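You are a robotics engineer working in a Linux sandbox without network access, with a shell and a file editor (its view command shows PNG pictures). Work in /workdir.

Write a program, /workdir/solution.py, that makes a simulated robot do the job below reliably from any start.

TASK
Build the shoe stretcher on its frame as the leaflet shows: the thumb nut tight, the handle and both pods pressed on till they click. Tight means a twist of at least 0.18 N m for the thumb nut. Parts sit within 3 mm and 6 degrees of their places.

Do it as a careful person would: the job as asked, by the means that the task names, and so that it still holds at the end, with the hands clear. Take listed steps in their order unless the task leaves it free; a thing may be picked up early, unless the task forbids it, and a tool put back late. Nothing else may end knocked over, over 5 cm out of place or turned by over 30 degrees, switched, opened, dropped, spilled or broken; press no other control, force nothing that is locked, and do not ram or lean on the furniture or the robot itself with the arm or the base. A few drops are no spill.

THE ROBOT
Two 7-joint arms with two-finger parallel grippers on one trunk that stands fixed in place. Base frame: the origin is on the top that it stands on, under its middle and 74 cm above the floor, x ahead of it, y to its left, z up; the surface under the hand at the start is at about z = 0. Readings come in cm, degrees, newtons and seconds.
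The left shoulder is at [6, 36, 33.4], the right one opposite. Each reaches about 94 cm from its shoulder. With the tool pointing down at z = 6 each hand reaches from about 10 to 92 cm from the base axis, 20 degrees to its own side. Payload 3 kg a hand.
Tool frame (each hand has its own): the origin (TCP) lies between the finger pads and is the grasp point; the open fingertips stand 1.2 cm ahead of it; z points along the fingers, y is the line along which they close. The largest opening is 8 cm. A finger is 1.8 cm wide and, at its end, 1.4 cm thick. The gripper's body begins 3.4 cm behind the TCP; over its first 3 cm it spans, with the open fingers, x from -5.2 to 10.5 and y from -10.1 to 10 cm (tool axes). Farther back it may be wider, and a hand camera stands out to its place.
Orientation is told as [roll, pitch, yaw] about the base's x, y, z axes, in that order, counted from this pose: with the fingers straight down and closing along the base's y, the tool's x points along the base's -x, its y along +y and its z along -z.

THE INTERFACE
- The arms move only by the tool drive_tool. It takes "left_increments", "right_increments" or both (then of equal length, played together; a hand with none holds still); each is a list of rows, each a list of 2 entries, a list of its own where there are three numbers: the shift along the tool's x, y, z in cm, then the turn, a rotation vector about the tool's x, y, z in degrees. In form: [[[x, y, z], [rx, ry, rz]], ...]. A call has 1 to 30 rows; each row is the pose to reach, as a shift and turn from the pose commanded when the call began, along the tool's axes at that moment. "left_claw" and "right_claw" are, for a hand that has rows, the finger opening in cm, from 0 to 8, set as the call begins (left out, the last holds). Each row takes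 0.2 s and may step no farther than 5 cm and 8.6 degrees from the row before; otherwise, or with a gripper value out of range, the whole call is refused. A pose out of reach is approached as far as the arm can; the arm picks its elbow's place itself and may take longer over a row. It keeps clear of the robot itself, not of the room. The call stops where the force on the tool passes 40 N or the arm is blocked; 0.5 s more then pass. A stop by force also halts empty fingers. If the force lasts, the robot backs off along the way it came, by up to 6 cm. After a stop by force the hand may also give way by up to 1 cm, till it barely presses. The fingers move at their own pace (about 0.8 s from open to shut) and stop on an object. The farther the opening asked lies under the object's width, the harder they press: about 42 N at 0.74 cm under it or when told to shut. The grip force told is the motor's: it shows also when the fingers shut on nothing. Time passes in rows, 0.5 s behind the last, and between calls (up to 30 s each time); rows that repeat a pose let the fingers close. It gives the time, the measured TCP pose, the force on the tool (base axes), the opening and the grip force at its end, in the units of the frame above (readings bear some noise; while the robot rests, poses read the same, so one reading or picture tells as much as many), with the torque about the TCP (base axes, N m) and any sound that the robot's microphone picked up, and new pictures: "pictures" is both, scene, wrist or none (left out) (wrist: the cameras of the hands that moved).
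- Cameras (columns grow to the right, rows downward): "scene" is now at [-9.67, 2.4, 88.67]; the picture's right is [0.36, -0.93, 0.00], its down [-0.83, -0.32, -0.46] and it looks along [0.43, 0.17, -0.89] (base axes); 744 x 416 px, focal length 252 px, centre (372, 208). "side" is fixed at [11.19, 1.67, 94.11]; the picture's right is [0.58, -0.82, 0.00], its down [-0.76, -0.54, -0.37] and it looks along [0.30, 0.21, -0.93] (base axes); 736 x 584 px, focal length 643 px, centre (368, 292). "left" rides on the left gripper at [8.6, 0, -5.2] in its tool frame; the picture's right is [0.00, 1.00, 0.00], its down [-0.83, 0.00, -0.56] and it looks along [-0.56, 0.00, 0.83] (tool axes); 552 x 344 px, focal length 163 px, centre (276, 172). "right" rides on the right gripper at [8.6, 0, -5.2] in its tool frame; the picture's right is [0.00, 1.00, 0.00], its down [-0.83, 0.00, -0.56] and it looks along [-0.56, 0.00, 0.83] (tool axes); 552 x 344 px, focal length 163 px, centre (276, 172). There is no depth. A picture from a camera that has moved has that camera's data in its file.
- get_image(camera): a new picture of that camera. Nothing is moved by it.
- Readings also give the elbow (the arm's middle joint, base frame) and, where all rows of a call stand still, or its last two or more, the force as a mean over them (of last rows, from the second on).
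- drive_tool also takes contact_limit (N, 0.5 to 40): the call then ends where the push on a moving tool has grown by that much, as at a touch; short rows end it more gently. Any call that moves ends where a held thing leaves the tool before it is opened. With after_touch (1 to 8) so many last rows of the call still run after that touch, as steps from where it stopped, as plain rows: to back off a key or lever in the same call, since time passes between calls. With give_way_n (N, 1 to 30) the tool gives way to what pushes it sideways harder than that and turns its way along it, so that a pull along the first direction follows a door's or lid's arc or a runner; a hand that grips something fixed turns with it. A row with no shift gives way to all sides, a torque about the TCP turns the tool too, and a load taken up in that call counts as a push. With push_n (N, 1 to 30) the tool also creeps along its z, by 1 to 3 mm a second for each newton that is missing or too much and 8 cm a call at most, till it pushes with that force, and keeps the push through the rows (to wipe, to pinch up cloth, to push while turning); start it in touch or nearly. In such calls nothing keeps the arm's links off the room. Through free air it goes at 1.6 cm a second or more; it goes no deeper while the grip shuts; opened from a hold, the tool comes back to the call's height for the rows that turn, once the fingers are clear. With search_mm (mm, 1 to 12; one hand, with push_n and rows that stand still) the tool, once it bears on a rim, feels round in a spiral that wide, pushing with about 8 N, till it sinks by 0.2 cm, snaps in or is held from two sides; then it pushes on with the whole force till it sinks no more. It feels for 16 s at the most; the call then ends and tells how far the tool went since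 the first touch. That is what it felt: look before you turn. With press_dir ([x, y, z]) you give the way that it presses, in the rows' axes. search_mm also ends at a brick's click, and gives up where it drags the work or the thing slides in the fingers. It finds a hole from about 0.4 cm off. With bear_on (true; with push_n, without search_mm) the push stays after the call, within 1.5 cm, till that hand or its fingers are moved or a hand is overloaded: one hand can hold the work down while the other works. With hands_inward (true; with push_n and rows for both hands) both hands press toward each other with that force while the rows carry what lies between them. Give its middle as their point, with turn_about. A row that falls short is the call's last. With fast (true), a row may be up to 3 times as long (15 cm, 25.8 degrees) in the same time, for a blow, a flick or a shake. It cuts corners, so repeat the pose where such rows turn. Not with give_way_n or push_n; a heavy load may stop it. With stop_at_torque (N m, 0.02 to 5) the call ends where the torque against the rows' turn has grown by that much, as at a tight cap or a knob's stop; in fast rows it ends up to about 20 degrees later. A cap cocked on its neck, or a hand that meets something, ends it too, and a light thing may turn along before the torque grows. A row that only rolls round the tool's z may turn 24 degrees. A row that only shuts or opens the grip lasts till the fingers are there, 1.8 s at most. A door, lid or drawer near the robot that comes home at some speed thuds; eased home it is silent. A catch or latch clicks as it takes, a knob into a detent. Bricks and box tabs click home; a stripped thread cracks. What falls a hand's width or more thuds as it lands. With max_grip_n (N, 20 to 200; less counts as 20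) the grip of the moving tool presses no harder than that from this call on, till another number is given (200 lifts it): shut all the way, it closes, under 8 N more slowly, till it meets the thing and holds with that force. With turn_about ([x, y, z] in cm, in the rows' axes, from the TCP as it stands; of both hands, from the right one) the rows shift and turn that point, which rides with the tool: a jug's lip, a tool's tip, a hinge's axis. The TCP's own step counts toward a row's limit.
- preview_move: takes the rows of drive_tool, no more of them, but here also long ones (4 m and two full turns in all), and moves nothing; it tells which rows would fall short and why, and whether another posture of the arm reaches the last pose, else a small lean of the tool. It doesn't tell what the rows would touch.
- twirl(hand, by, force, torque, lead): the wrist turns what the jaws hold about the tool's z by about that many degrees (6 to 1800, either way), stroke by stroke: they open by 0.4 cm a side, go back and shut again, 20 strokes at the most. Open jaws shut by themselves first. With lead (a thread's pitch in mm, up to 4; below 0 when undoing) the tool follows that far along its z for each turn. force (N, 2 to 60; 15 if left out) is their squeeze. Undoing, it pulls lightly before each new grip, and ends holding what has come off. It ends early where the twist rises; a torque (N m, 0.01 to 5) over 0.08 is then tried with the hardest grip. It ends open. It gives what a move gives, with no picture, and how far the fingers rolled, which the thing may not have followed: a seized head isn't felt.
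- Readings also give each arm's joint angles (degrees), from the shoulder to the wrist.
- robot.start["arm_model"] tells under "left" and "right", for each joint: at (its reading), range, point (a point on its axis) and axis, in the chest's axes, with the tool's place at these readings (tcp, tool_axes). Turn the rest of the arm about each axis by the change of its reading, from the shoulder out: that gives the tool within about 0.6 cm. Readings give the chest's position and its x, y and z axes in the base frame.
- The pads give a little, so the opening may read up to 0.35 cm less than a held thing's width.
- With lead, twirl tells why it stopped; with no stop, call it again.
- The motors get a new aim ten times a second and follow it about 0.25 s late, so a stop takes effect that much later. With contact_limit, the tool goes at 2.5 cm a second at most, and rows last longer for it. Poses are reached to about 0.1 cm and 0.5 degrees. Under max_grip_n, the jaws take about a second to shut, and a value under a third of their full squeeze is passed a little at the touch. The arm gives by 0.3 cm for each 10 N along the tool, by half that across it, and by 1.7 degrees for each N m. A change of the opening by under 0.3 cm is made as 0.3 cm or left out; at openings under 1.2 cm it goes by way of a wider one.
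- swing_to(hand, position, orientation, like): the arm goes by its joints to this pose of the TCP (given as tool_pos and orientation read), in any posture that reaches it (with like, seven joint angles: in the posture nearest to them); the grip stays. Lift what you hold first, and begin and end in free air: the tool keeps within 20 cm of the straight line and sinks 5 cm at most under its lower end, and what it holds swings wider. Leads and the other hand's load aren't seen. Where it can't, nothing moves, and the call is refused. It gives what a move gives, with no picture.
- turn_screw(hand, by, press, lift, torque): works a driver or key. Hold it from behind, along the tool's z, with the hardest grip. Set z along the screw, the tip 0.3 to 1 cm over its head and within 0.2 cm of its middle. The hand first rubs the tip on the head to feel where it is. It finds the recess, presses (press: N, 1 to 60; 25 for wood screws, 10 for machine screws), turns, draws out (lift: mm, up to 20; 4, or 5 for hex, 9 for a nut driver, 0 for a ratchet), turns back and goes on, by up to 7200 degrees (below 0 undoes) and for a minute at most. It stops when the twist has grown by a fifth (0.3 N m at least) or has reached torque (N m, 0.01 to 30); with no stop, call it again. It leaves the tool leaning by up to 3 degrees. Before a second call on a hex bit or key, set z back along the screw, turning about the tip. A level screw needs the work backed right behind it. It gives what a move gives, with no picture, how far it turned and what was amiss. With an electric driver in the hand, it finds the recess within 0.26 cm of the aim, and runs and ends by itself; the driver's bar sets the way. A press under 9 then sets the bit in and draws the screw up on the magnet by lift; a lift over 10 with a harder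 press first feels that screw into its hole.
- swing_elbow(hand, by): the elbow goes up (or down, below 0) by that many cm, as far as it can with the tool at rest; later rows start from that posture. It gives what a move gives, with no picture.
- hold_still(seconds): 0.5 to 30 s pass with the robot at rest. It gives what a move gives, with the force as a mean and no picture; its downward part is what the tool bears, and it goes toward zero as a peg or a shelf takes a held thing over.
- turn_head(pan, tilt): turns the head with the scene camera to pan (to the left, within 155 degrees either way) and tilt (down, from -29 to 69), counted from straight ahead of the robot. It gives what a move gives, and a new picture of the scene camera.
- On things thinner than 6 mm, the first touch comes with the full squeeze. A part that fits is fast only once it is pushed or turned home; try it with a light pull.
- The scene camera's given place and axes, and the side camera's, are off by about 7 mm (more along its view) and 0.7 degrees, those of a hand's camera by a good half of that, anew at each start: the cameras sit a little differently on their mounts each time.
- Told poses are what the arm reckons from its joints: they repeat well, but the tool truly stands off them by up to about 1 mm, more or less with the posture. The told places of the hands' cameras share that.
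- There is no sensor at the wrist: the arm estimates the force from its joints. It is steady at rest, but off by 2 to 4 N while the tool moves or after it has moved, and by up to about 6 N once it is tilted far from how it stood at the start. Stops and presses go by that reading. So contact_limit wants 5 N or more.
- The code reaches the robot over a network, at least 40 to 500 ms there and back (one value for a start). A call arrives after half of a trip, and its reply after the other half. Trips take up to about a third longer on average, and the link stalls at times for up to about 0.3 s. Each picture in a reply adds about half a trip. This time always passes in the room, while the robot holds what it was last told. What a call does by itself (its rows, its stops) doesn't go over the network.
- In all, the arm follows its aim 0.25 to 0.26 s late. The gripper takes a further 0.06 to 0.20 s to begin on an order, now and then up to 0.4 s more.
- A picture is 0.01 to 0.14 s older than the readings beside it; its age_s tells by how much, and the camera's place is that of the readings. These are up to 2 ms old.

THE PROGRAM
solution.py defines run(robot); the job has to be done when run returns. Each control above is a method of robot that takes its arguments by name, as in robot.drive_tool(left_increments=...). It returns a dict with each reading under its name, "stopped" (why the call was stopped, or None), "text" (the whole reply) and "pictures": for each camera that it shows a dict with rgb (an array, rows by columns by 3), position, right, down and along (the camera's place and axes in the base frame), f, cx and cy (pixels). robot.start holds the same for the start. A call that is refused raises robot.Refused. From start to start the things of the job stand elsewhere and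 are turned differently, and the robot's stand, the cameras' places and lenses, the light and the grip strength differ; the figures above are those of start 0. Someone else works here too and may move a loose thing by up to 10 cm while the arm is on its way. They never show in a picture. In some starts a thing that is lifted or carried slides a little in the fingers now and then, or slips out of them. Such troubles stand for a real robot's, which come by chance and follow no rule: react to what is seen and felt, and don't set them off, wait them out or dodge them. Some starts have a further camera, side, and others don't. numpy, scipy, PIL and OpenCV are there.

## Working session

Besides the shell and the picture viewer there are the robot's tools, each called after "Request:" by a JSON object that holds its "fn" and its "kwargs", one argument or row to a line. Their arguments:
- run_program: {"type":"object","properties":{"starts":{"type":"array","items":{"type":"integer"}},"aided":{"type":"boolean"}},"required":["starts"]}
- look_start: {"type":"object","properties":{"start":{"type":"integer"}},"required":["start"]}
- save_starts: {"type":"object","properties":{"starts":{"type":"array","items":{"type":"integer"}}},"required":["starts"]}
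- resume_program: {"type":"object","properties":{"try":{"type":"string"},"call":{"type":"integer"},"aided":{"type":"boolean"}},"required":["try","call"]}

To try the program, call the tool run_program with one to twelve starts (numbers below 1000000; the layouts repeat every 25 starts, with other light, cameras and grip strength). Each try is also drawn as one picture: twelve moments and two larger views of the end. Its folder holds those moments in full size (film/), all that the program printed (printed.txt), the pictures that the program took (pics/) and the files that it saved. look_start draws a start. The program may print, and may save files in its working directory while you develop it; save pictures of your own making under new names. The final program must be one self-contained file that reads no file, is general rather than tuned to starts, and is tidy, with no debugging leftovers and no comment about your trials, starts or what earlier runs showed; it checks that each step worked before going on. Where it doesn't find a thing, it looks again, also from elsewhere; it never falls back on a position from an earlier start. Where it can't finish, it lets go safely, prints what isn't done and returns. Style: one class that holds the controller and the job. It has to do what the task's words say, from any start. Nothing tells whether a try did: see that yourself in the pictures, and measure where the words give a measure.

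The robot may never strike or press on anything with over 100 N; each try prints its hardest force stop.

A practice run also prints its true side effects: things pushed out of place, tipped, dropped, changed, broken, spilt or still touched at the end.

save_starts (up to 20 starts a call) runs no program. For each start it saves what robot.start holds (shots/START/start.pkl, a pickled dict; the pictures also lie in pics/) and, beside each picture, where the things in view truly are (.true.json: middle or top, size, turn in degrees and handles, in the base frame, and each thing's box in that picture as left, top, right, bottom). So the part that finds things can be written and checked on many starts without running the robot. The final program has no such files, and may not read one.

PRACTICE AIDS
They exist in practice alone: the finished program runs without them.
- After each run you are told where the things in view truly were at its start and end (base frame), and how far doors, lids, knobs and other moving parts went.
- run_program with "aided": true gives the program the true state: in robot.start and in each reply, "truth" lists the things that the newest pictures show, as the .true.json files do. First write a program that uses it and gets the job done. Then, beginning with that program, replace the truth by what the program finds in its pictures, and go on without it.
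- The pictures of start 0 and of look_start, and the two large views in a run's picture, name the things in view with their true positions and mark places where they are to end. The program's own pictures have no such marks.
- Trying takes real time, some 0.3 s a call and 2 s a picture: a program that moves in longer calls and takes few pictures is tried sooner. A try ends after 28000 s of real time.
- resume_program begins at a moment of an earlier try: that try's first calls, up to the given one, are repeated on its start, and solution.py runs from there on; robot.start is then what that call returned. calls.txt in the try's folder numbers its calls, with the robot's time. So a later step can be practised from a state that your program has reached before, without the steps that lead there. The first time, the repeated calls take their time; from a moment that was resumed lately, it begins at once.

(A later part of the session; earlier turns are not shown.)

Request:
{"fn": "run_program", "kwargs": {
  "starts": [53,56,57,59,63,64,66,67,68,70,73,74],
  "aided": true
}}

```text
start 53: the program ran to its end; ended at 763 s after 362 calls; force stops 0; side effects: none; picture: runs/031_start53/film.png
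truly, at the start (base frame, cm): left toe half middle [52.3, -4.1, 2.2], turned -90.0 degrees; right toe half middle [23.6, -4.7, 2.2], turned -85.0 degrees; heel block middle [40.3, 37.7, 2.2], turned 172.0 degrees; cone spindle middle [28.0, 24.7, 2.6], turned 88.0 degrees; knurled wheel middle [47.0, 28.8, 3.4], turned 94.0 degrees; yoke plate middle [47.5, 22.4, 1.8], turned -86.0 degrees; thumb nut middle [11.3, 18.3, 0.7], turned -21.0 degrees; stretcher handle middle [28.6, 38.4, 2.6], turned 88.0 degrees; white bunion pod middle [15.5, 10.6, 0.8], turned -41.0 degrees; blue bunion pod middle [40.4, -9.7, 0.8], turned -120.0 degrees; leaflet middle [64.6, 12.0, 13.3], turned -90.0 degrees; stretcher frame middle [36.5, 9.8, 4.0], turned -90.0 degrees; green strap end middle [53.3, 56.6, 0.6], turned -90.0 degrees; fittings board middle [47.8, 18.8, 1.0], turned -86.0 degrees; green strap middle [43.5, 56.5, 0.4]; red strap end middle [51.4, 62.6, 0.6], turned -90.0 degrees
truly, at the end (base frame, cm): left toe half middle [38.8, 3.3, 3.6], turned -90.0 degrees; right toe half middle [34.3, 3.3, 3.6], turned -90.0 degrees; heel block middle [36.6, 17.0, 3.6], turned -90.0 degrees; cone spindle middle [36.5, 16.1, 3.8], turned 179.0 degrees; knurled wheel middle [36.6, 22.0, 3.7], turned 179.0 degrees; yoke plate middle [36.6, 6.6, 5.9], turned -90.0 degrees; thumb nut middle [36.5, 5.5, 6.8], turned -51.0 degrees; stretcher handle middle [36.6, 25.3, 3.8], turned 179.0 degrees; white bunion pod middle [39.0, 2.3, 4.3], turned -60.0 degrees; blue bunion pod middle [34.1, 1.3, 4.0], turned -150.0 degrees; stretcher frame middle [36.6, 9.7, 4.0], turned -90.0 degrees; fittings board middle [47.8, 18.8, 1.0], turned -86.0 degrees; pale lift middle [36.3, -23.0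, 0.4], turned -95.0 degrees; dark lift middle [27.5, -22.9, 0.4], turned -83.0 degrees; leaflet middle [64.8, 12.0, 13.3], turned -89.0 degrees; rubber top piece middle [45.0, -23.0, 0.4], turned -80.0 degrees
115 Trying again: the right half is no longer where it was seen.
362 The shoe stretcher is built.

start 56: the program ran to its end; ended at 966 s after 433 calls; force stops 0; side effects: none; picture: runs/031_start56/film.png
truly, at the start (base frame, cm): left toe half middle [45.6, 11.0, 2.2], turned -88.0 degrees; right toe half middle [26.7, 11.2, 2.2], turned -75.0 degrees; heel block middle [48.3, 55.8, 2.2], turned 108.0 degrees; cone spindle middle [21.9, 36.4, 2.6], turned 113.0 degrees; knurled wheel middle [44.9, 47.7, 3.4], turned 90.0 degrees; yoke plate middle [45.0, 41.4, 1.8], turned -90.0 degrees; thumb nut middle [36.3, 50.1, 0.7], turned -173.0 degrees; stretcher handle middle [16.6, 49.0, 2.6], turned 113.0 degrees; white bunion pod middle [34.7, 59.5, 0.8], turned -65.0 degrees; blue bunion pod middle [38.8, 14.4, 0.8], turned -28.0 degrees; wing nut middle [52.3, -5.1, 1.2], turned -90.0 degrees; rubber top piece middle [45.0, -3.0, 0.4], turned -80.0 degrees; leaflet middle [64.6, -23.0, 13.3], turned -90.0 degrees; leaflet middle [64.6, 32.0, 13.3], turned -90.0 degrees; fittings board middle [45.0, 37.7, 1.0], turned -90.0 degrees; pale lift middle [36.3, -3.0, 0.4], turned -95.0 degrees
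truly, at the end (base frame, cm): left toe half middle [38.7, 23.4, 3.6], turned -90.0 degrees; right toe half middle [34.2, 23.4, 3.6], turned -90.0 degrees; heel block middle [36.4, 37.0, 3.6], turned -90.0 degrees; cone spindle middle [36.5, 36.1, 3.8], turned 0.0 degrees; knurled wheel middle [36.5, 41.9, 3.7], turned 1.0 degrees; yoke plate middle [36.5, 26.6, 5.9], turned -90.0 degrees; thumb nut middle [36.5, 25.6, 6.8], turned 121.0 degrees; stretcher handle middle [36.5, 45.3, 3.8], turned 8.0 degrees; white bunion pod middle [38.9, 22.4, 4.3], turned 91.0 degrees; blue bunion pod middle [34.0, 21.4, 4.0], turned -173.0 degrees; stretcher frame middle [36.5, 29.7, 4.0], turned -90.0 degrees; fittings board middle [45.0, 37.7, 1.0], turned -90.0 degrees; spindle rest middle [20.5, 39.7, 1.2], turned -67.0 degrees; pale lift middle [36.3, -3.0, 0.4], turned -95.0 degrees; dark lift middle [27.5, -2.9, 0.4], turned -83.0 degrees; leaflet middle [64.6, 32.0, 13.3], turned -90.0 degrees
66 Trying again: the white pod was not found.
309 Trying again: the white pod would not go on.
347 Trying again: the white pod was not found.
433 The shoe stretcher is built.

start 57: the program ran to its end; ended at 742 s after 333 calls; force stops 0; side effects: none; picture: runs/031_start57/film.png
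truly, at the start (base frame, cm): left toe half middle [50.4, -1.3, 2.2], turned -91.0 degrees; right toe half middle [23.3, 5.4, 2.2], turned -117.0 degrees; heel block middle [28.1, 50.8, 2.2], turned -106.0 degrees; cone spindle middle [23.5, 28.6, 2.6], turned 112.0 degrees; knurled wheel middle [45.0, 33.0, 3.4], turned 92.0 degrees; yoke plate middle [45.2, 26.6, 1.8], turned -88.0 degrees; thumb nut middle [49.3, 45.3, 0.7], turned 173.0 degrees; stretcher handle middle [18.4, 41.3, 2.6], turned 112.0 degrees; white bunion pod middle [47.1, 39.1, 0.8], turned -102.0 degrees; blue bunion pod middle [22.1, 15.6, 0.8], turned -62.0 degrees; leaflet middle [64.6, 22.0, 13.3], turned -90.0 degrees; green strap end middle [53.3, 66.6, 0.6], turned -90.0 degrees; green strap middle [43.5, 66.5, 0.4]; fittings board middle [45.3, 23.0, 1.0], turned -88.0 degrees; stretcher frame middle [36.5, 19.8, 4.0], turned -90.0 degrees; green strap end middle [33.7, 66.6, 0.6], turned -90.0 degrees
truly, at the end (base frame, cm): left toe half middle [38.8, 13.3, 3.6], turned -90.0 degrees; right toe half middle [34.2, 13.3, 3.6], turned -90.0 degrees; heel block middle [36.4, 26.9, 3.6], turned -90.0 degrees; cone spindle middle [36.5, 26.1, 3.8], turned 0.0 degrees; knurled wheel middle [36.5, 31.9, 3.7], turned 1.0 degrees; yoke plate middle [36.5, 16.6, 5.9], turned -90.0 degrees; thumb nut middle [36.4, 15.6, 6.8], turned 125.0 degrees; stretcher handle middle [36.5, 35.3, 3.8], turned 180.0 degrees; white bunion pod middle [39.0, 12.4, 4.3], turned -68.0 degrees; blue bunion pod middle [34.0, 11.4, 4.0], turned -123.0 degrees; stretcher frame middle [36.4, 19.7, 4.0], turned -90.0 degrees; fittings board middle [45.3, 23.0, 1.0], turned -88.0 degrees; spindle rest middle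 [22.2, 31.9, 1.2], turned -68.0 degrees; pale lift middle [36.4, -13.0, 0.4], turned -95.0 degrees; dark lift middle [27.5, -12.9, 0.4], turned -83.0 degrees; leaflet middle [64.6, 22.0, 13.3], turned -90.0 degrees
333 The shoe stretcher is built.

start 59: the program ran to its end; ended at 1945 s after 880 calls; force stops 0; side effects: none; picture: runs/031_start59/film.png
truly, at the start (base frame, cm): left toe half middle [44.4, -8.6, 2.2], turned -75.0 degrees; right toe half middle [25.7, -10.9, 2.2], turned -111.0 degrees; heel block middle [10.2, 10.8, 2.2], turned -41.0 degrees; cone spindle middle [26.6, 19.9, 2.6], turned 82.0 degrees; knurled wheel middle [47.5, 29.1, 3.4], turned 97.0 degrees; yoke plate middle [48.2, 22.8, 1.8], turned -83.0 degrees; thumb nut middle [47.0, 2.7, 0.7], turned 126.0 degrees; stretcher handle middle [28.5, 33.5, 2.6], turned 82.0 degrees; white bunion pod middle [13.1, 0.7, 0.8], turned -123.0 degrees; blue bunion pod middle [50.0, 35.7, 0.8], turned 9.0 degrees; leaflet middle [64.6, 12.0, 13.3], turned -90.0 degrees; wing nut middle [52.3, -25.2, 1.2], turned -90.0 degrees; rubber top piece middle [45.0, -23.0, 0.4], turned -80.0 degrees; pale lift middle [36.3, -23.0, 0.4], turned -95.0 degrees; stretcher frame middle [36.5, 9.8, 4.0], turned -90.0 degrees; leaflet middle [64.6, -43.0, 13.3], turned -90.0 degrees
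truly, at the end (base frame, cm): left toe half middle [38.9, 3.4, 3.6], turned -90.0 degrees; right toe half middle [34.3, 3.4, 3.6], turned -90.0 degrees; heel block middle [36.6, 17.0, 3.6], turned -90.0 degrees; cone spindle middle [36.5, 16.1, 3.8], turned 180.0 degrees; knurled wheel middle [36.6, 22.1, 3.7], turned 180.0 degrees; yoke plate middle [36.6, 6.6, 5.9], turned -90.0 degrees; thumb nut middle [36.6, 5.6, 6.8], turned 97.0 degrees; stretcher handle middle [36.5, 25.3, 3.8], turned 180.0 degrees; white bunion pod middle [39.0, 2.2, 4.9], turned -57.0 degrees; blue bunion pod middle [50.0, 35.7, 0.8], turned 9.0 degrees; stretcher frame middle [36.6, 9.7, 4.0], turned -90.0 degrees; leaflet middle [64.6, 12.0, 13.3], turned -90.0 degrees; fittings board middle [48.7, 19.1, 1.0], turned -83.0 degrees; spindle rest middle [27.1, 23.5, 1.2], turned -98.0 degrees; pale lift middle [36.3, -23.0, 0.4], turned -95.0 degrees; rubber top piece middle [45.0, -23.0, 0.4], turned -80.0 degrees
62 Trying again: the heel was not found.
84 Trying again: the heel was not found.
106 Trying again: the heel was not found.
128 Trying again: the heel was not found.
222 Trying again: there is no way to take the heel.
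253 Trying again: there is no way to take the heel.
284 Trying again: there is no way to take the heel.
293 Trying again: there is no way to take the heel.
329 Trying again: there is no way to take the heel.
360 Trying again: there is no way to take the heel.
391 Trying again: there is no way to take the heel.
400 Trying again: there is no way to take the heel.
610 Trying again: the white pod would not go home.
635 Trying again: the white pod would not go home.
660 Trying again: the white pod would not go home.
686 Trying again: the white pod would not go home.
702 Trying again: the white pod does not show on its seat.
727 Trying again: the white pod would not go home.
752 Trying again: the white pod would not go home.
778 Trying again: the white pod would not go home.
803 Trying again: the white pod would not go home.
828 Trying again: the white pod would not go home.
853 Trying again: the white pod would not go home.
879 Trying again: the white pod would not go home.
879 Stopped: the white pod could not be mounted.
880 Not done: white pod, blue pod.

start 63: the program ran to its end; ended at 779 s after 350 calls; force stops 0; side effects: none; picture: runs/031_start63/film.png
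truly, at the start (base frame, cm): left toe half middle [43.1, -5.1, 2.2], turned -90.0 degrees; right toe half middle [19.9, -4.6, 2.2], turned -100.0 degrees; heel block middle [34.6, 28.9, 2.2], turned -138.0 degrees; cone spindle middle [17.4, 14.8, 2.6], turned 66.0 degrees; knurled wheel middle [43.6, 33.3, 3.4], turned 101.0 degrees; yoke plate middle [44.8, 27.1, 1.8], turned -79.0 degrees; thumb nut middle [41.5, 40.4, 0.7], turned -81.0 degrees; stretcher handle middle [23.1, 27.3, 2.6], turned 66.0 degrees; white bunion pod middle [54.4, 36.0, 0.8], turned 7.0 degrees; blue bunion pod middle [62.1, 38.3, 0.8], turned -135.0 degrees; leaflet middle [64.6, 12.0, 13.3], turned -90.0 degrees; green strap end middle [33.7, 56.6, 0.6], turned -90.0 degrees; stretcher frame middle [36.5, 9.8, 4.0], turned -90.0 degrees; green strap middle [43.5, 56.5, 0.4]; red strap end middle [35.6, 62.6, 0.6], turned -90.0 degrees; fittings board middle [45.5, 23.5, 1.0], turned -79.0 degrees
truly, at the end (base frame, cm): left toe half middle [38.8, 3.3, 3.6], turned -90.0 degrees; right toe half middle [34.3, 3.3, 3.6], turned -90.0 degrees; heel block middle [36.5, 16.9, 3.6], turned -90.0 degrees; cone spindle middle [36.6, 16.0, 3.8], turned 0.0 degrees; knurled wheel middle [36.6, 22.0, 3.7], turned 0.0 degrees; yoke plate middle [36.5, 6.5, 5.9], turned -90.0 degrees; thumb nut middle [36.5, 5.5, 6.8], turned -114.0 degrees; stretcher handle middle [36.6, 25.3, 3.8], turned 180.0 degrees; white bunion pod middle [39.0, 2.3, 4.3], turned -51.0 degrees; blue bunion pod middle [34.1, 1.3, 4.0], turned -150.0 degrees; stretcher frame middle [36.5, 9.7, 4.0], turned -90.0 degrees; spindle rest middle [18.9, 18.1, 1.2], turned -114.0 degrees; pale lift middle [36.4, -23.0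, 0.4], turned -95.0 degrees; fittings board middle [45.5, 23.5, 1.0], turned -79.0 degrees; dark lift middle [27.5, -22.9, 0.4], turned -83.0 degrees; leaflet middle [64.6, 12.0, 13.3], turned -90.0 degrees
264 Trying again: there is no way to take the white pod.
350 The shoe stretcher is built.

start 64: the program ran to its end; ended at 932 s after 392 calls; force stops 1, the hardest at 40 N; side effects: none; picture: runs/031_start64/film.png
truly, at the start (base frame, cm): left toe half middle [48.3, -4.2, 2.2], turned -77.0 degrees; right toe half middle [17.5, 2.8, 2.2], turned -78.0 degrees; heel block middle [52.6, 43.9, 2.2], turned -38.0 degrees; cone spindle middle [25.4, 19.8, 2.6], turned 89.0 degrees; knurled wheel middle [49.2, 34.2, 3.4], turned 79.0 degrees; yoke plate middle [48.0, 28.0, 1.8], turned -101.0 degrees; thumb nut middle [46.3, 8.2, 0.7], turned -88.0 degrees; stretcher handle middle [25.8, 33.5, 2.6], turned 89.0 degrees; white bunion pod middle [31.8, 15.1, 0.8], turned -134.0 degrees; blue bunion pod middle [12.4, 13.9, 0.8], turned -59.0 degrees; leaflet middle [64.6, 17.0, 13.3], turned -90.0 degrees; wing nut middle [52.3, -20.2, 1.2], turned -90.0 degrees; rubber top piece middle [45.0, -18.0, 0.4], turned -80.0 degrees; fittings board middle [47.2, 24.4, 1.0], turned -101.0 degrees; green strap end middle [33.7, 61.6, 0.6], turned -90.0 degrees; spindle rest middle [25.5, 23.4, 1.2], turned -91.0 degrees
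truly, at the end (base frame, cm): left toe half middle [38.7, 8.3, 3.6], turned -90.0 degrees; right toe half middle [34.2, 8.3, 3.6], turned -90.0 degrees; heel block middle [36.4, 22.0, 3.6], turned -90.0 degrees; cone spindle middle [36.4, 21.0, 3.8], turned 1.0 degrees; knurled wheel middle [36.3, 26.9, 3.7], turned 1.0 degrees; yoke plate middle [36.4, 11.5, 5.9], turned -90.0 degrees; thumb nut middle [36.4, 10.5, 6.8], turned -113.0 degrees; stretcher handle middle [36.3, 30.3, 3.8], turned -180.0 degrees; white bunion pod middle [31.8, 15.1, 0.8], turned -134.0 degrees; blue bunion pod middle [12.4, 13.9, 0.8], turned -59.0 degrees; stretcher frame middle [36.4, 14.7, 4.0], turned -90.0 degrees; spindle rest middle [25.5, 23.4, 1.2], turned -91.0 degrees; fittings board middle [47.2, 24.4, 1.0], turned -101.0 degrees; leaflet middle [64.6, 17.0, 13.3], turned -90.0 degrees; wooden caul middle [46.2, -38.0, 1.8], turned -90.0 degrees; leaflet middle [64.6, -38.0, 13.3], turned -90.0 degrees
326 Trying again: there is no way to take the white pod.
332 Trying again: there is no way to take the white pod.
336 Trying again: there is no way to take the white pod.
344 Trying again: there is no way to take the white pod.
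348 Trying again: there is no way to take the white pod.
352 Trying again: there is no way to take the white pod.
365 Trying again: there is no way to take the white pod.
369 Trying again: there is no way to take the white pod.
376 Trying again: there is no way to take the white pod.
380 Trying again: there is no way to take the white pod.
387 Trying again: there is no way to take the white pod.
391 Trying again: there is no way to take the white pod.
391 Stopped: the white pod could not be mounted.
392 Not done: white pod, blue pod.

start 66: the program ran to its end; ended at 864 s after 366 calls; force stops 1, the hardest at 40 N; side effects: none; picture: runs/031_start66/film.png
truly, at the start (base frame, cm): left toe half middle [48.8, -0.8, 2.2], turned -115.0 degrees; right toe half middle [20.4, 8.8, 2.2], turned -70.0 degrees; heel block middle [39.0, 39.9, 2.2], turned 16.0 degrees; cone spindle middle [23.0, 27.8, 2.6], turned 108.0 degrees; knurled wheel middle [48.9, 37.6, 3.4], turned 84.0 degrees; yoke plate middle [49.0, 31.2, 1.8], turned -89.0 degrees; thumb nut middle [33.5, 2.4, 0.7], turned -153.0 degrees; stretcher handle middle [18.7, 40.9, 2.6], turned 108.0 degrees; white bunion pod middle [41.5, 31.1, 0.8], turned -117.0 degrees; blue bunion pod middle [49.5, 44.8, 0.8], turned -91.0 degrees; leaflet middle [64.6, 22.0, 13.3], turned -90.0 degrees; green strap end middle [53.3, 66.6, 0.6], turned -90.0 degrees; green strap middle [43.5, 66.5, 0.4]; fittings board middle [49.1, 27.6, 1.0], turned -89.0 degrees; green strap end middle [33.7, 66.6, 0.6], turned -90.0 degrees; wing nut middle [52.3, -15.1, 1.2], turned -90.0 degrees
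truly, at the end (base frame, cm): left toe half middle [38.8, 13.3, 3.6], turned -90.0 degrees; right toe half middle [34.3, 13.3, 3.6], turned -90.0 degrees; heel block middle [36.5, 27.0, 3.6], turned -90.0 degrees; cone spindle middle [36.4, 26.1, 3.8], turned 1.0 degrees; knurled wheel middle [36.3, 31.9, 3.7], turned 2.0 degrees; yoke plate middle [36.6, 16.6, 5.9], turned -90.0 degrees; thumb nut middle [36.5, 15.6, 6.8], turned 178.0 degrees; stretcher handle middle [36.3, 35.4, 3.8], turned -179.0 degrees; white bunion pod middle [39.0, 12.3, 4.3], turned -70.0 degrees; blue bunion pod middle [34.1, 11.4, 4.0], turned -31.0 degrees; stretcher frame middle [36.5, 19.7, 4.0], turned -90.0 degrees; fittings board middle [49.1, 27.6, 1.0], turned -89.0 degrees; pale lift middle [36.4, -13.0, 0.4], turned -95.0 degrees; spindle rest middle [21.8, 31.2, 1.2], turned -72.0 degrees; dark lift middle [27.5, -12.9, 0.4], turned -83.0 degrees; leaflet middle [64.6, 22.0, 13.3], turned -90.0 degrees
212 Trying again: the handle lies otherwise than it seemed to.
214 Trying again: the handle lies otherwise than it seemed to.
313 Trying again: the blue pod lies otherwise than it seemed to.
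333 Trying again: the blue pod lies otherwise than it seemed to.
337 Trying again: the blue pod is no longer where it was seen.
366 The shoe stretcher is built.

start 67: the program ran to its end; ended at 1578 s after 711 calls; force stops 0; side effects: none; picture: runs/031_start67/film.png
truly, at the start (base frame, cm): left toe half middle [49.6, -4.6, 2.2], turned -104.0 degrees; right toe half middle [25.7, 1.6, 2.2], turned -97.0 degrees; heel block middle [39.1, 33.7, 2.2], turned 124.0 degrees; cone spindle middle [27.0, 22.1, 2.6], turned 99.0 degrees; knurled wheel middle [49.3, 27.6, 3.4], turned 93.0 degrees; yoke plate middle [49.6, 21.2, 1.8], turned -87.0 degrees; thumb nut middle [54.0, 43.0, 0.7], turned 42.0 degrees; stretcher handle middle [24.8, 35.6, 2.6], turned 99.0 degrees; white bunion pod middle [41.4, 26.9, 0.8], turned 137.0 degrees; blue bunion pod middle [31.4, 9.3, 0.8], turned 120.0 degrees; leaflet middle [64.6, 12.0, 13.3], turned -90.0 degrees; green strap middle [43.5, 56.5, 0.4]; green strap end middle [53.3, 56.6, 0.6], turned -90.0 degrees; green strap end middle [33.7, 56.6, 0.6], turned -90.0 degrees; red strap middle [43.5, 62.6, 0.4]; fittings board middle [49.8, 17.6, 1.0], turned -87.0 degrees
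truly, at the end (base frame, cm): left toe half middle [38.8, 3.3, 3.6], turned -90.0 degrees; right toe half middle [34.2, 3.3, 3.6], turned -90.0 degrees; heel block middle [36.4, 16.9, 4.5], turned -90.0 degrees; cone spindle middle [36.4, 16.8, 4.5], turned 151.0 degrees; knurled wheel middle [36.5, 22.8, 3.5], turned -4.0 degrees; yoke plate middle [36.5, 6.5, 5.9], turned -90.0 degrees; thumb nut middle [36.4, 5.5, 6.8], turned -25.0 degrees; stretcher handle middle [36.5, 25.9, 3.0], turned 171.0 degrees; white bunion pod middle [40.2, 32.7, 0.8], turned 135.0 degrees; blue bunion pod middle [31.4, 9.3, 0.8], turned 120.0 degrees; fittings board middle [49.8, 17.6, 1.0], turned -87.0 degrees; spindle rest middle [28.8, 24.2, 1.2], turned -91.0 degrees; stretcher frame middle [36.4, 9.7, 4.0], turned -90.0 degrees; leaflet middle [64.6, 12.0, 13.3], turned -90.0 degrees; wooden caul middle [46.2, -43.0, 1.8], turned -90.0 degrees; leaflet middle [64.6, -43.0, 13.3], turned -90.0 degrees
65 Trying again: the white pod was not found.
87 Trying again: the white pod was not found.
109 Trying again: the white pod was not found.
131 Trying again: the white pod was not found.
231 Trying again: the spindle was not found.
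253 Trying again: the spindle was not found.
359 Trying again: the heel would not go home.
371 Trying again: the heel did not come between the fingers.
407 Trying again: the nut lies otherwise than it seemed to.
479 Trying again: the handle does not show on its seat.
506 Trying again: the handle would not go home.
525 Trying again: the handle slipped out of the fingers.
533 Trying again: the handle lies otherwise than it seemed to.
565 Trying again: the handle does not show on its seat.
597 Trying again: the handle would not go home.
610 Trying again: the handle lies otherwise than it seemed to.
616 Trying again: the handle does not show on its seat.
644 Trying again: the handle would not go home.
658 Trying again: the handle lies otherwise than it seemed to.
702 Trying again: the handle does not show on its seat.
710 Trying again: the handle does not show on its seat.
710 Stopped: the handle could not be mounted.
711 Not done: handle, white pod, blue pod.

start 68: the program ran to its end; ended at 614 s after 298 calls; force stops 1, the hardest at 40 N; side effects: none; picture: runs/031_start68/film.png
truly, at the start (base frame, cm): left toe half middle [50.4, -2.0, 2.2], turned -101.0 degrees; right toe half middle [26.8, -1.4, 2.2], turned -64.0 degrees; heel block middle [51.9, 39.7, 2.2], turned -166.0 degrees; cone spindle middle [27.7, 20.5, 2.6], turned 98.0 degrees; knurled wheel middle [50.1, 29.7, 3.4], turned 90.0 degrees; yoke plate middle [50.1, 23.3, 1.8], turned -90.0 degrees; thumb nut middle [41.7, 33.4, 0.7], turned -71.0 degrees; stretcher handle middle [25.8, 34.1, 2.6], turned 98.0 degrees; white bunion pod middle [16.6, 9.8, 0.8], turned -8.0 degrees; blue bunion pod middle [34.2, 29.5, 0.8], turned 93.0 degrees; leaflet middle [64.6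, 12.0, 13.3], turned -90.0 degrees; green strap middle [43.5, 56.5, 0.4]; green strap end middle [33.7, 56.6, 0.6], turned -90.0 degrees; red strap middle [43.5, 62.6, 0.4]; green strap end middle [53.3, 56.6, 0.6], turned -90.0 degrees; red strap end middle [35.6, 62.6, 0.6], turned -90.0 degrees
truly, at the end (base frame, cm): left toe half middle [38.9, 3.3, 3.6], turned -90.0 degrees; right toe half middle [34.3, 3.3, 3.6], turned -90.0 degrees; heel block middle [36.5, 17.0, 3.6], turned -90.0 degrees; cone spindle middle [36.5, 16.1, 3.8], turned 0.0 degrees; knurled wheel middle [36.5, 21.9, 3.7], turned 1.0 degrees; yoke plate middle [36.6, 6.6, 6.0], turned -90.0 degrees; thumb nut middle [36.6, 5.6, 7.0], turned 120.0 degrees; stretcher handle middle [36.5, 25.3, 3.8], turned 180.0 degrees; white bunion pod middle [39.1, 2.3, 4.3], turned -64.0 degrees; blue bunion pod middle [34.1, 1.3, 4.0], turned -149.0 degrees; stretcher frame middle [36.6, 9.7, 4.0], turned -90.0 degrees; spindle rest middle [27.1, 24.0, 1.2], turned -82.0 degrees; pale lift middle [36.4, -23.0, 0.4], turned -95.0 degrees; fittings board middle [50.1, 19.7, 1.0], turned -90.0 degrees; dark lift middle [27.5, -22.9, 0.4], turned -83.0 degrees; leaflet middle [64.6, 12.0, 13.3], turned -90.0 degrees
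166 Trying again: the nut slipped out of the fingers.
298 The shoe stretcher is built.

start 70: the program ran to its end; ended at 498 s after 250 calls; force stops 0; side effects: none; picture: runs/031_start70/film.png
truly, at the start (base frame, cm): left toe half middle [49.8, 15.0, 2.2], turned -96.0 degrees; right toe half middle [15.1, 20.7, 2.2], turned -82.0 degrees; heel block middle [37.7, 53.1, 2.2], turned 73.0 degrees; cone spindle middle [22.1, 39.4, 2.6], turned 96.0 degrees; knurled wheel middle [49.0, 48.0, 3.4], turned 92.0 degrees; yoke plate middle [49.2, 41.6, 1.8], turned -88.0 degrees; thumb nut middle [34.8, 8.5, 0.7], turned -17.0 degrees; stretcher handle middle [20.7, 53.0, 2.6], turned 96.0 degrees; white bunion pod middle [21.3, 61.0, 0.8], turned -31.0 degrees; blue bunion pod middle [49.3, 55.3, 0.8], turned -52.0 degrees; wing nut middle [52.3, -5.1, 1.2], turned -90.0 degrees; green strap end middle [33.7, 76.6, 0.6], turned -90.0 degrees; rubber top piece middle [45.0, -3.0, 0.4], turned -80.0 degrees; red strap end middle [35.6, 82.6, 0.6], turned -90.0 degrees; leaflet middle [64.6, -23.0, 13.3], turned -90.0 degrees; leaflet middle [64.6, 32.0, 13.3], turned -90.0 degrees
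truly, at the end (base frame, cm): left toe half middle [38.8, 23.4, 3.6], turned -90.0 degrees; right toe half middle [15.1, 20.7, 2.2], turned -82.0 degrees; heel block middle [37.7, 53.1, 2.2], turned 73.0 degrees; cone spindle middle [22.1, 39.4, 2.6], turned 96.0 degrees; knurled wheel middle [49.0, 48.0, 3.4], turned 92.0 degrees; yoke plate middle [49.2, 41.6, 1.8], turned -88.0 degrees; thumb nut middle [34.8, 8.5, 0.7], turned -17.0 degrees; stretcher handle middle [20.7, 53.0, 2.6], turned 96.0 degrees; white bunion pod middle [21.3, 61.0, 0.8], turned -31.0 degrees; blue bunion pod middle [49.3, 55.3, 0.8], turned -52.0 degrees; stretcher frame middle [36.5, 29.8, 4.0], turned -90.0 degrees; pale lift middle [36.3, -3.0, 0.4], turned -95.0 degrees; dark lift middle [27.5, -2.9, 0.4], turned -83.0 degrees; rubber top piece middle [45.0, -3.0, 0.4], turned -80.0 degrees; fittings board middle [49.3, 38.0, 1.0], turned -88.0 degrees; spindle rest middle [21.7, 42.9, 1.2], turned -84.0 degrees
117 Trying again: no way to a pose was found.
129 Trying again: no way to a pose was found.
141 Trying again: no way to a pose was found.
153 Trying again: no way to a pose was found.
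165 Trying again: no way to a pose was found.
177 Trying again: no way to a pose was found.
189 Trying again: no way to a pose was found.
201 Trying again: no way to a pose was found.
213 Trying again: no way to a pose was found.
225 Trying again: no way to a pose was found.
237 Trying again: no way to a pose was found.
249 Trying again: no way to a pose was found.
249 Stopped: the right half could not be mounted.
250 Not done: right half, spindle, heel, yoke, nut, wheel, handle, white pod, blue pod.

start 73: the program ran to its end; ended at 714 s after 327 calls; force stops 0; side effects: none; picture: runs/031_start73/film.png
truly, at the start (base frame, cm): left toe half middle [51.5, -0.5, 2.2], turned -88.0 degrees; right toe half middle [29.1, 0.9, 2.2], turned -84.0 degrees; heel block middle [36.2, 40.9, 2.2], turned 44.0 degrees; cone spindle middle [22.9, 20.9, 2.6], turned 104.0 degrees; knurled wheel middle [45.7, 33.7, 3.4], turned 92.0 degrees; yoke plate middle [45.9, 27.4, 1.8], turned -88.0 degrees; thumb nut middle [33.2, 49.8, 0.7], turned 44.0 degrees; stretcher handle middle [19.5, 34.2, 2.6], turned 104.0 degrees; white bunion pod middle [30.4, 30.0, 0.8], turned -79.0 degrees; blue bunion pod middle [37.5, -4.5, 0.8], turned 110.0 degrees; leaflet middle [64.6, 17.0, 13.3], turned -90.0 degrees; green strap end middle [33.7, 61.6, 0.6], turned -90.0 degrees; green strap middle [43.5, 61.5, 0.4]; red strap end middle [35.6, 67.6, 0.6], turned -90.0 degrees; red strap middle [43.5, 67.6, 0.4]; green strap end middle [53.3, 61.6, 0.6], turned -90.0 degrees
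truly, at the end (base frame, cm): left toe half middle [38.8, 8.3, 3.6], turned -90.0 degrees; right toe half middle [34.3, 8.2, 3.6], turned -90.0 degrees; heel block middle [36.6, 21.9, 3.6], turned -90.0 degrees; cone spindle middle [36.6, 21.0, 3.8], turned 180.0 degrees; knurled wheel middle [36.6, 26.9, 3.7], turned 179.0 degrees; yoke plate middle [36.6, 11.5, 5.9], turned -89.0 degrees; thumb nut middle [36.6, 10.5, 6.8], turned 31.0 degrees; stretcher handle middle [36.6, 30.3, 3.8], turned -180.0 degrees; white bunion pod middle [39.0, 7.3, 4.3], turned -51.0 degrees; blue bunion pod middle [34.1, 6.3, 4.0], turned -113.0 degrees; stretcher frame middle [36.6, 14.7, 4.0], turned -90.0 degrees; fittings board middle [46.0, 23.7, 1.0], turned -88.0 degrees; spindle rest middle [22.0, 24.4, 1.2], turned -76.0 degrees; pale lift middle [36.3, -18.0, 0.4], turned -95.0 degrees; dark lift middle [27.5, -17.9, 0.4], turned -83.0 degrees; leaflet middle [64.6, 17.0, 13.3], turned -90.0 degrees
98 Trying again: the right half slipped out of the fingers.
162 Trying again: the yoke slipped out of the fingers.
327 The shoe stretcher is built.

start 74: the program ran to its end; ended at 785 s after 386 calls; force stops 0; side effects: none; picture: runs/031_start74/film.png
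truly, at the start (base frame, cm): left toe half middle [52.3, 25.9, 2.2], turned -90.0 degrees; right toe half middle [30.2, 20.9, 2.2], turned -90.0 degrees; heel block middle [10.4, 65.6, 2.2], turned 64.0 degrees; cone spindle middle [21.0, 44.3, 2.6], turned 96.0 degrees; knurled wheel middle [47.2, 57.5, 3.4], turned 98.0 degrees; yoke plate middle [48.1, 51.2, 1.8], turned -82.0 degrees; thumb nut middle [38.0, 66.0, 0.7], turned 145.0 degrees; stretcher handle middle [19.4, 58.0, 2.6], turned 96.0 degrees; white bunion pod middle [27.4, 54.7, 0.8], turned -3.0 degrees; blue bunion pod middle [43.7, 15.9, 0.8], turned 30.0 degrees; stretcher frame middle [36.5, 39.8, 4.0], turned -90.0 degrees; wing nut middle [52.3, 4.8, 1.2], turned -90.0 degrees; rubber top piece middle [45.0, 7.0, 0.4], turned -80.0 degrees; leaflet middle [64.6, -13.0, 13.3], turned -90.0 degrees; fittings board middle [48.5, 47.6, 1.0], turned -82.0 degrees; spindle rest middle [20.6, 47.9, 1.2], turned -84.0 degrees
truly, at the end (base frame, cm): left toe half middle [38.8, 33.3, 3.6], turned -90.0 degrees; right toe half middle [34.3, 33.3, 3.6], turned -90.0 degrees; heel block middle [10.4, 65.6, 2.2], turned 64.0 degrees; cone spindle middle [20.8, 44.4, 0.7], turned 15.0 degrees; knurled wheel middle [47.2, 57.5, 3.4], turned 98.0 degrees; yoke plate middle [48.1, 51.2, 1.8], turned -82.0 degrees; thumb nut middle [38.0, 66.0, 0.7], turned 145.0 degrees; stretcher handle middle [16.4, 55.0, 2.6], turned 12.0 degrees; white bunion pod middle [28.2, 63.6, 0.8], turned 89.0 degrees; blue bunion pod middle [43.7, 15.9, 0.8], turned 30.0 degrees; fittings board middle [48.5, 47.6, 1.0], turned -82.0 degrees; stretcher frame middle [36.6, 39.7, 4.0], turned -90.0 degrees; spindle rest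 middle [17.1, 44.7, 1.2], turned -86.0 degrees; green strap end middle [33.7, 86.6, 0.6], turned -90.0 degrees; green strap middle [43.5, 86.5, 0.4]; leaflet middle [64.8, 42.1, 13.3], turned -89.0 degrees
95 Trying again: the spindle is no longer where it was seen.
140 Trying again: the spindle has turned in the fingers.
169 Trying again: there is no way to take the spindle.
193 Trying again: there is no way to take the spindle.
217 Trying again: there is no way to take the spindle.
241 Trying again: there is no way to take the spindle.
265 Trying again: there is no way to take the spindle.
289 Trying again: there is no way to take the spindle.
313 Trying again: there is no way to take the spindle.
337 Trying again: there is no way to take the spindle.
361 Trying again: there is no way to take the spindle.
385 Trying again: there is no way to take the spindle.
385 Stopped: the spindle could not be mounted.
386 Not done: spindle, heel, yoke, nut, wheel, handle, white pod, blue pod.
```

```bash
cd /workdir; ls; wc -l src/*.py
```

```text
__pycache__
dev
mk.sh
pics
runs
shots
solution.py
src
start0
t_truth.py
   95 src/a_math.py
  171 src/b_shapes.py
   73 src/c_arm.py
  297 src/d_vision.py
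  112 src/e_parts.py
  407 src/f_plan.py
  136 src/g_see.py
  524 src/h_job.py
 1815 total
```

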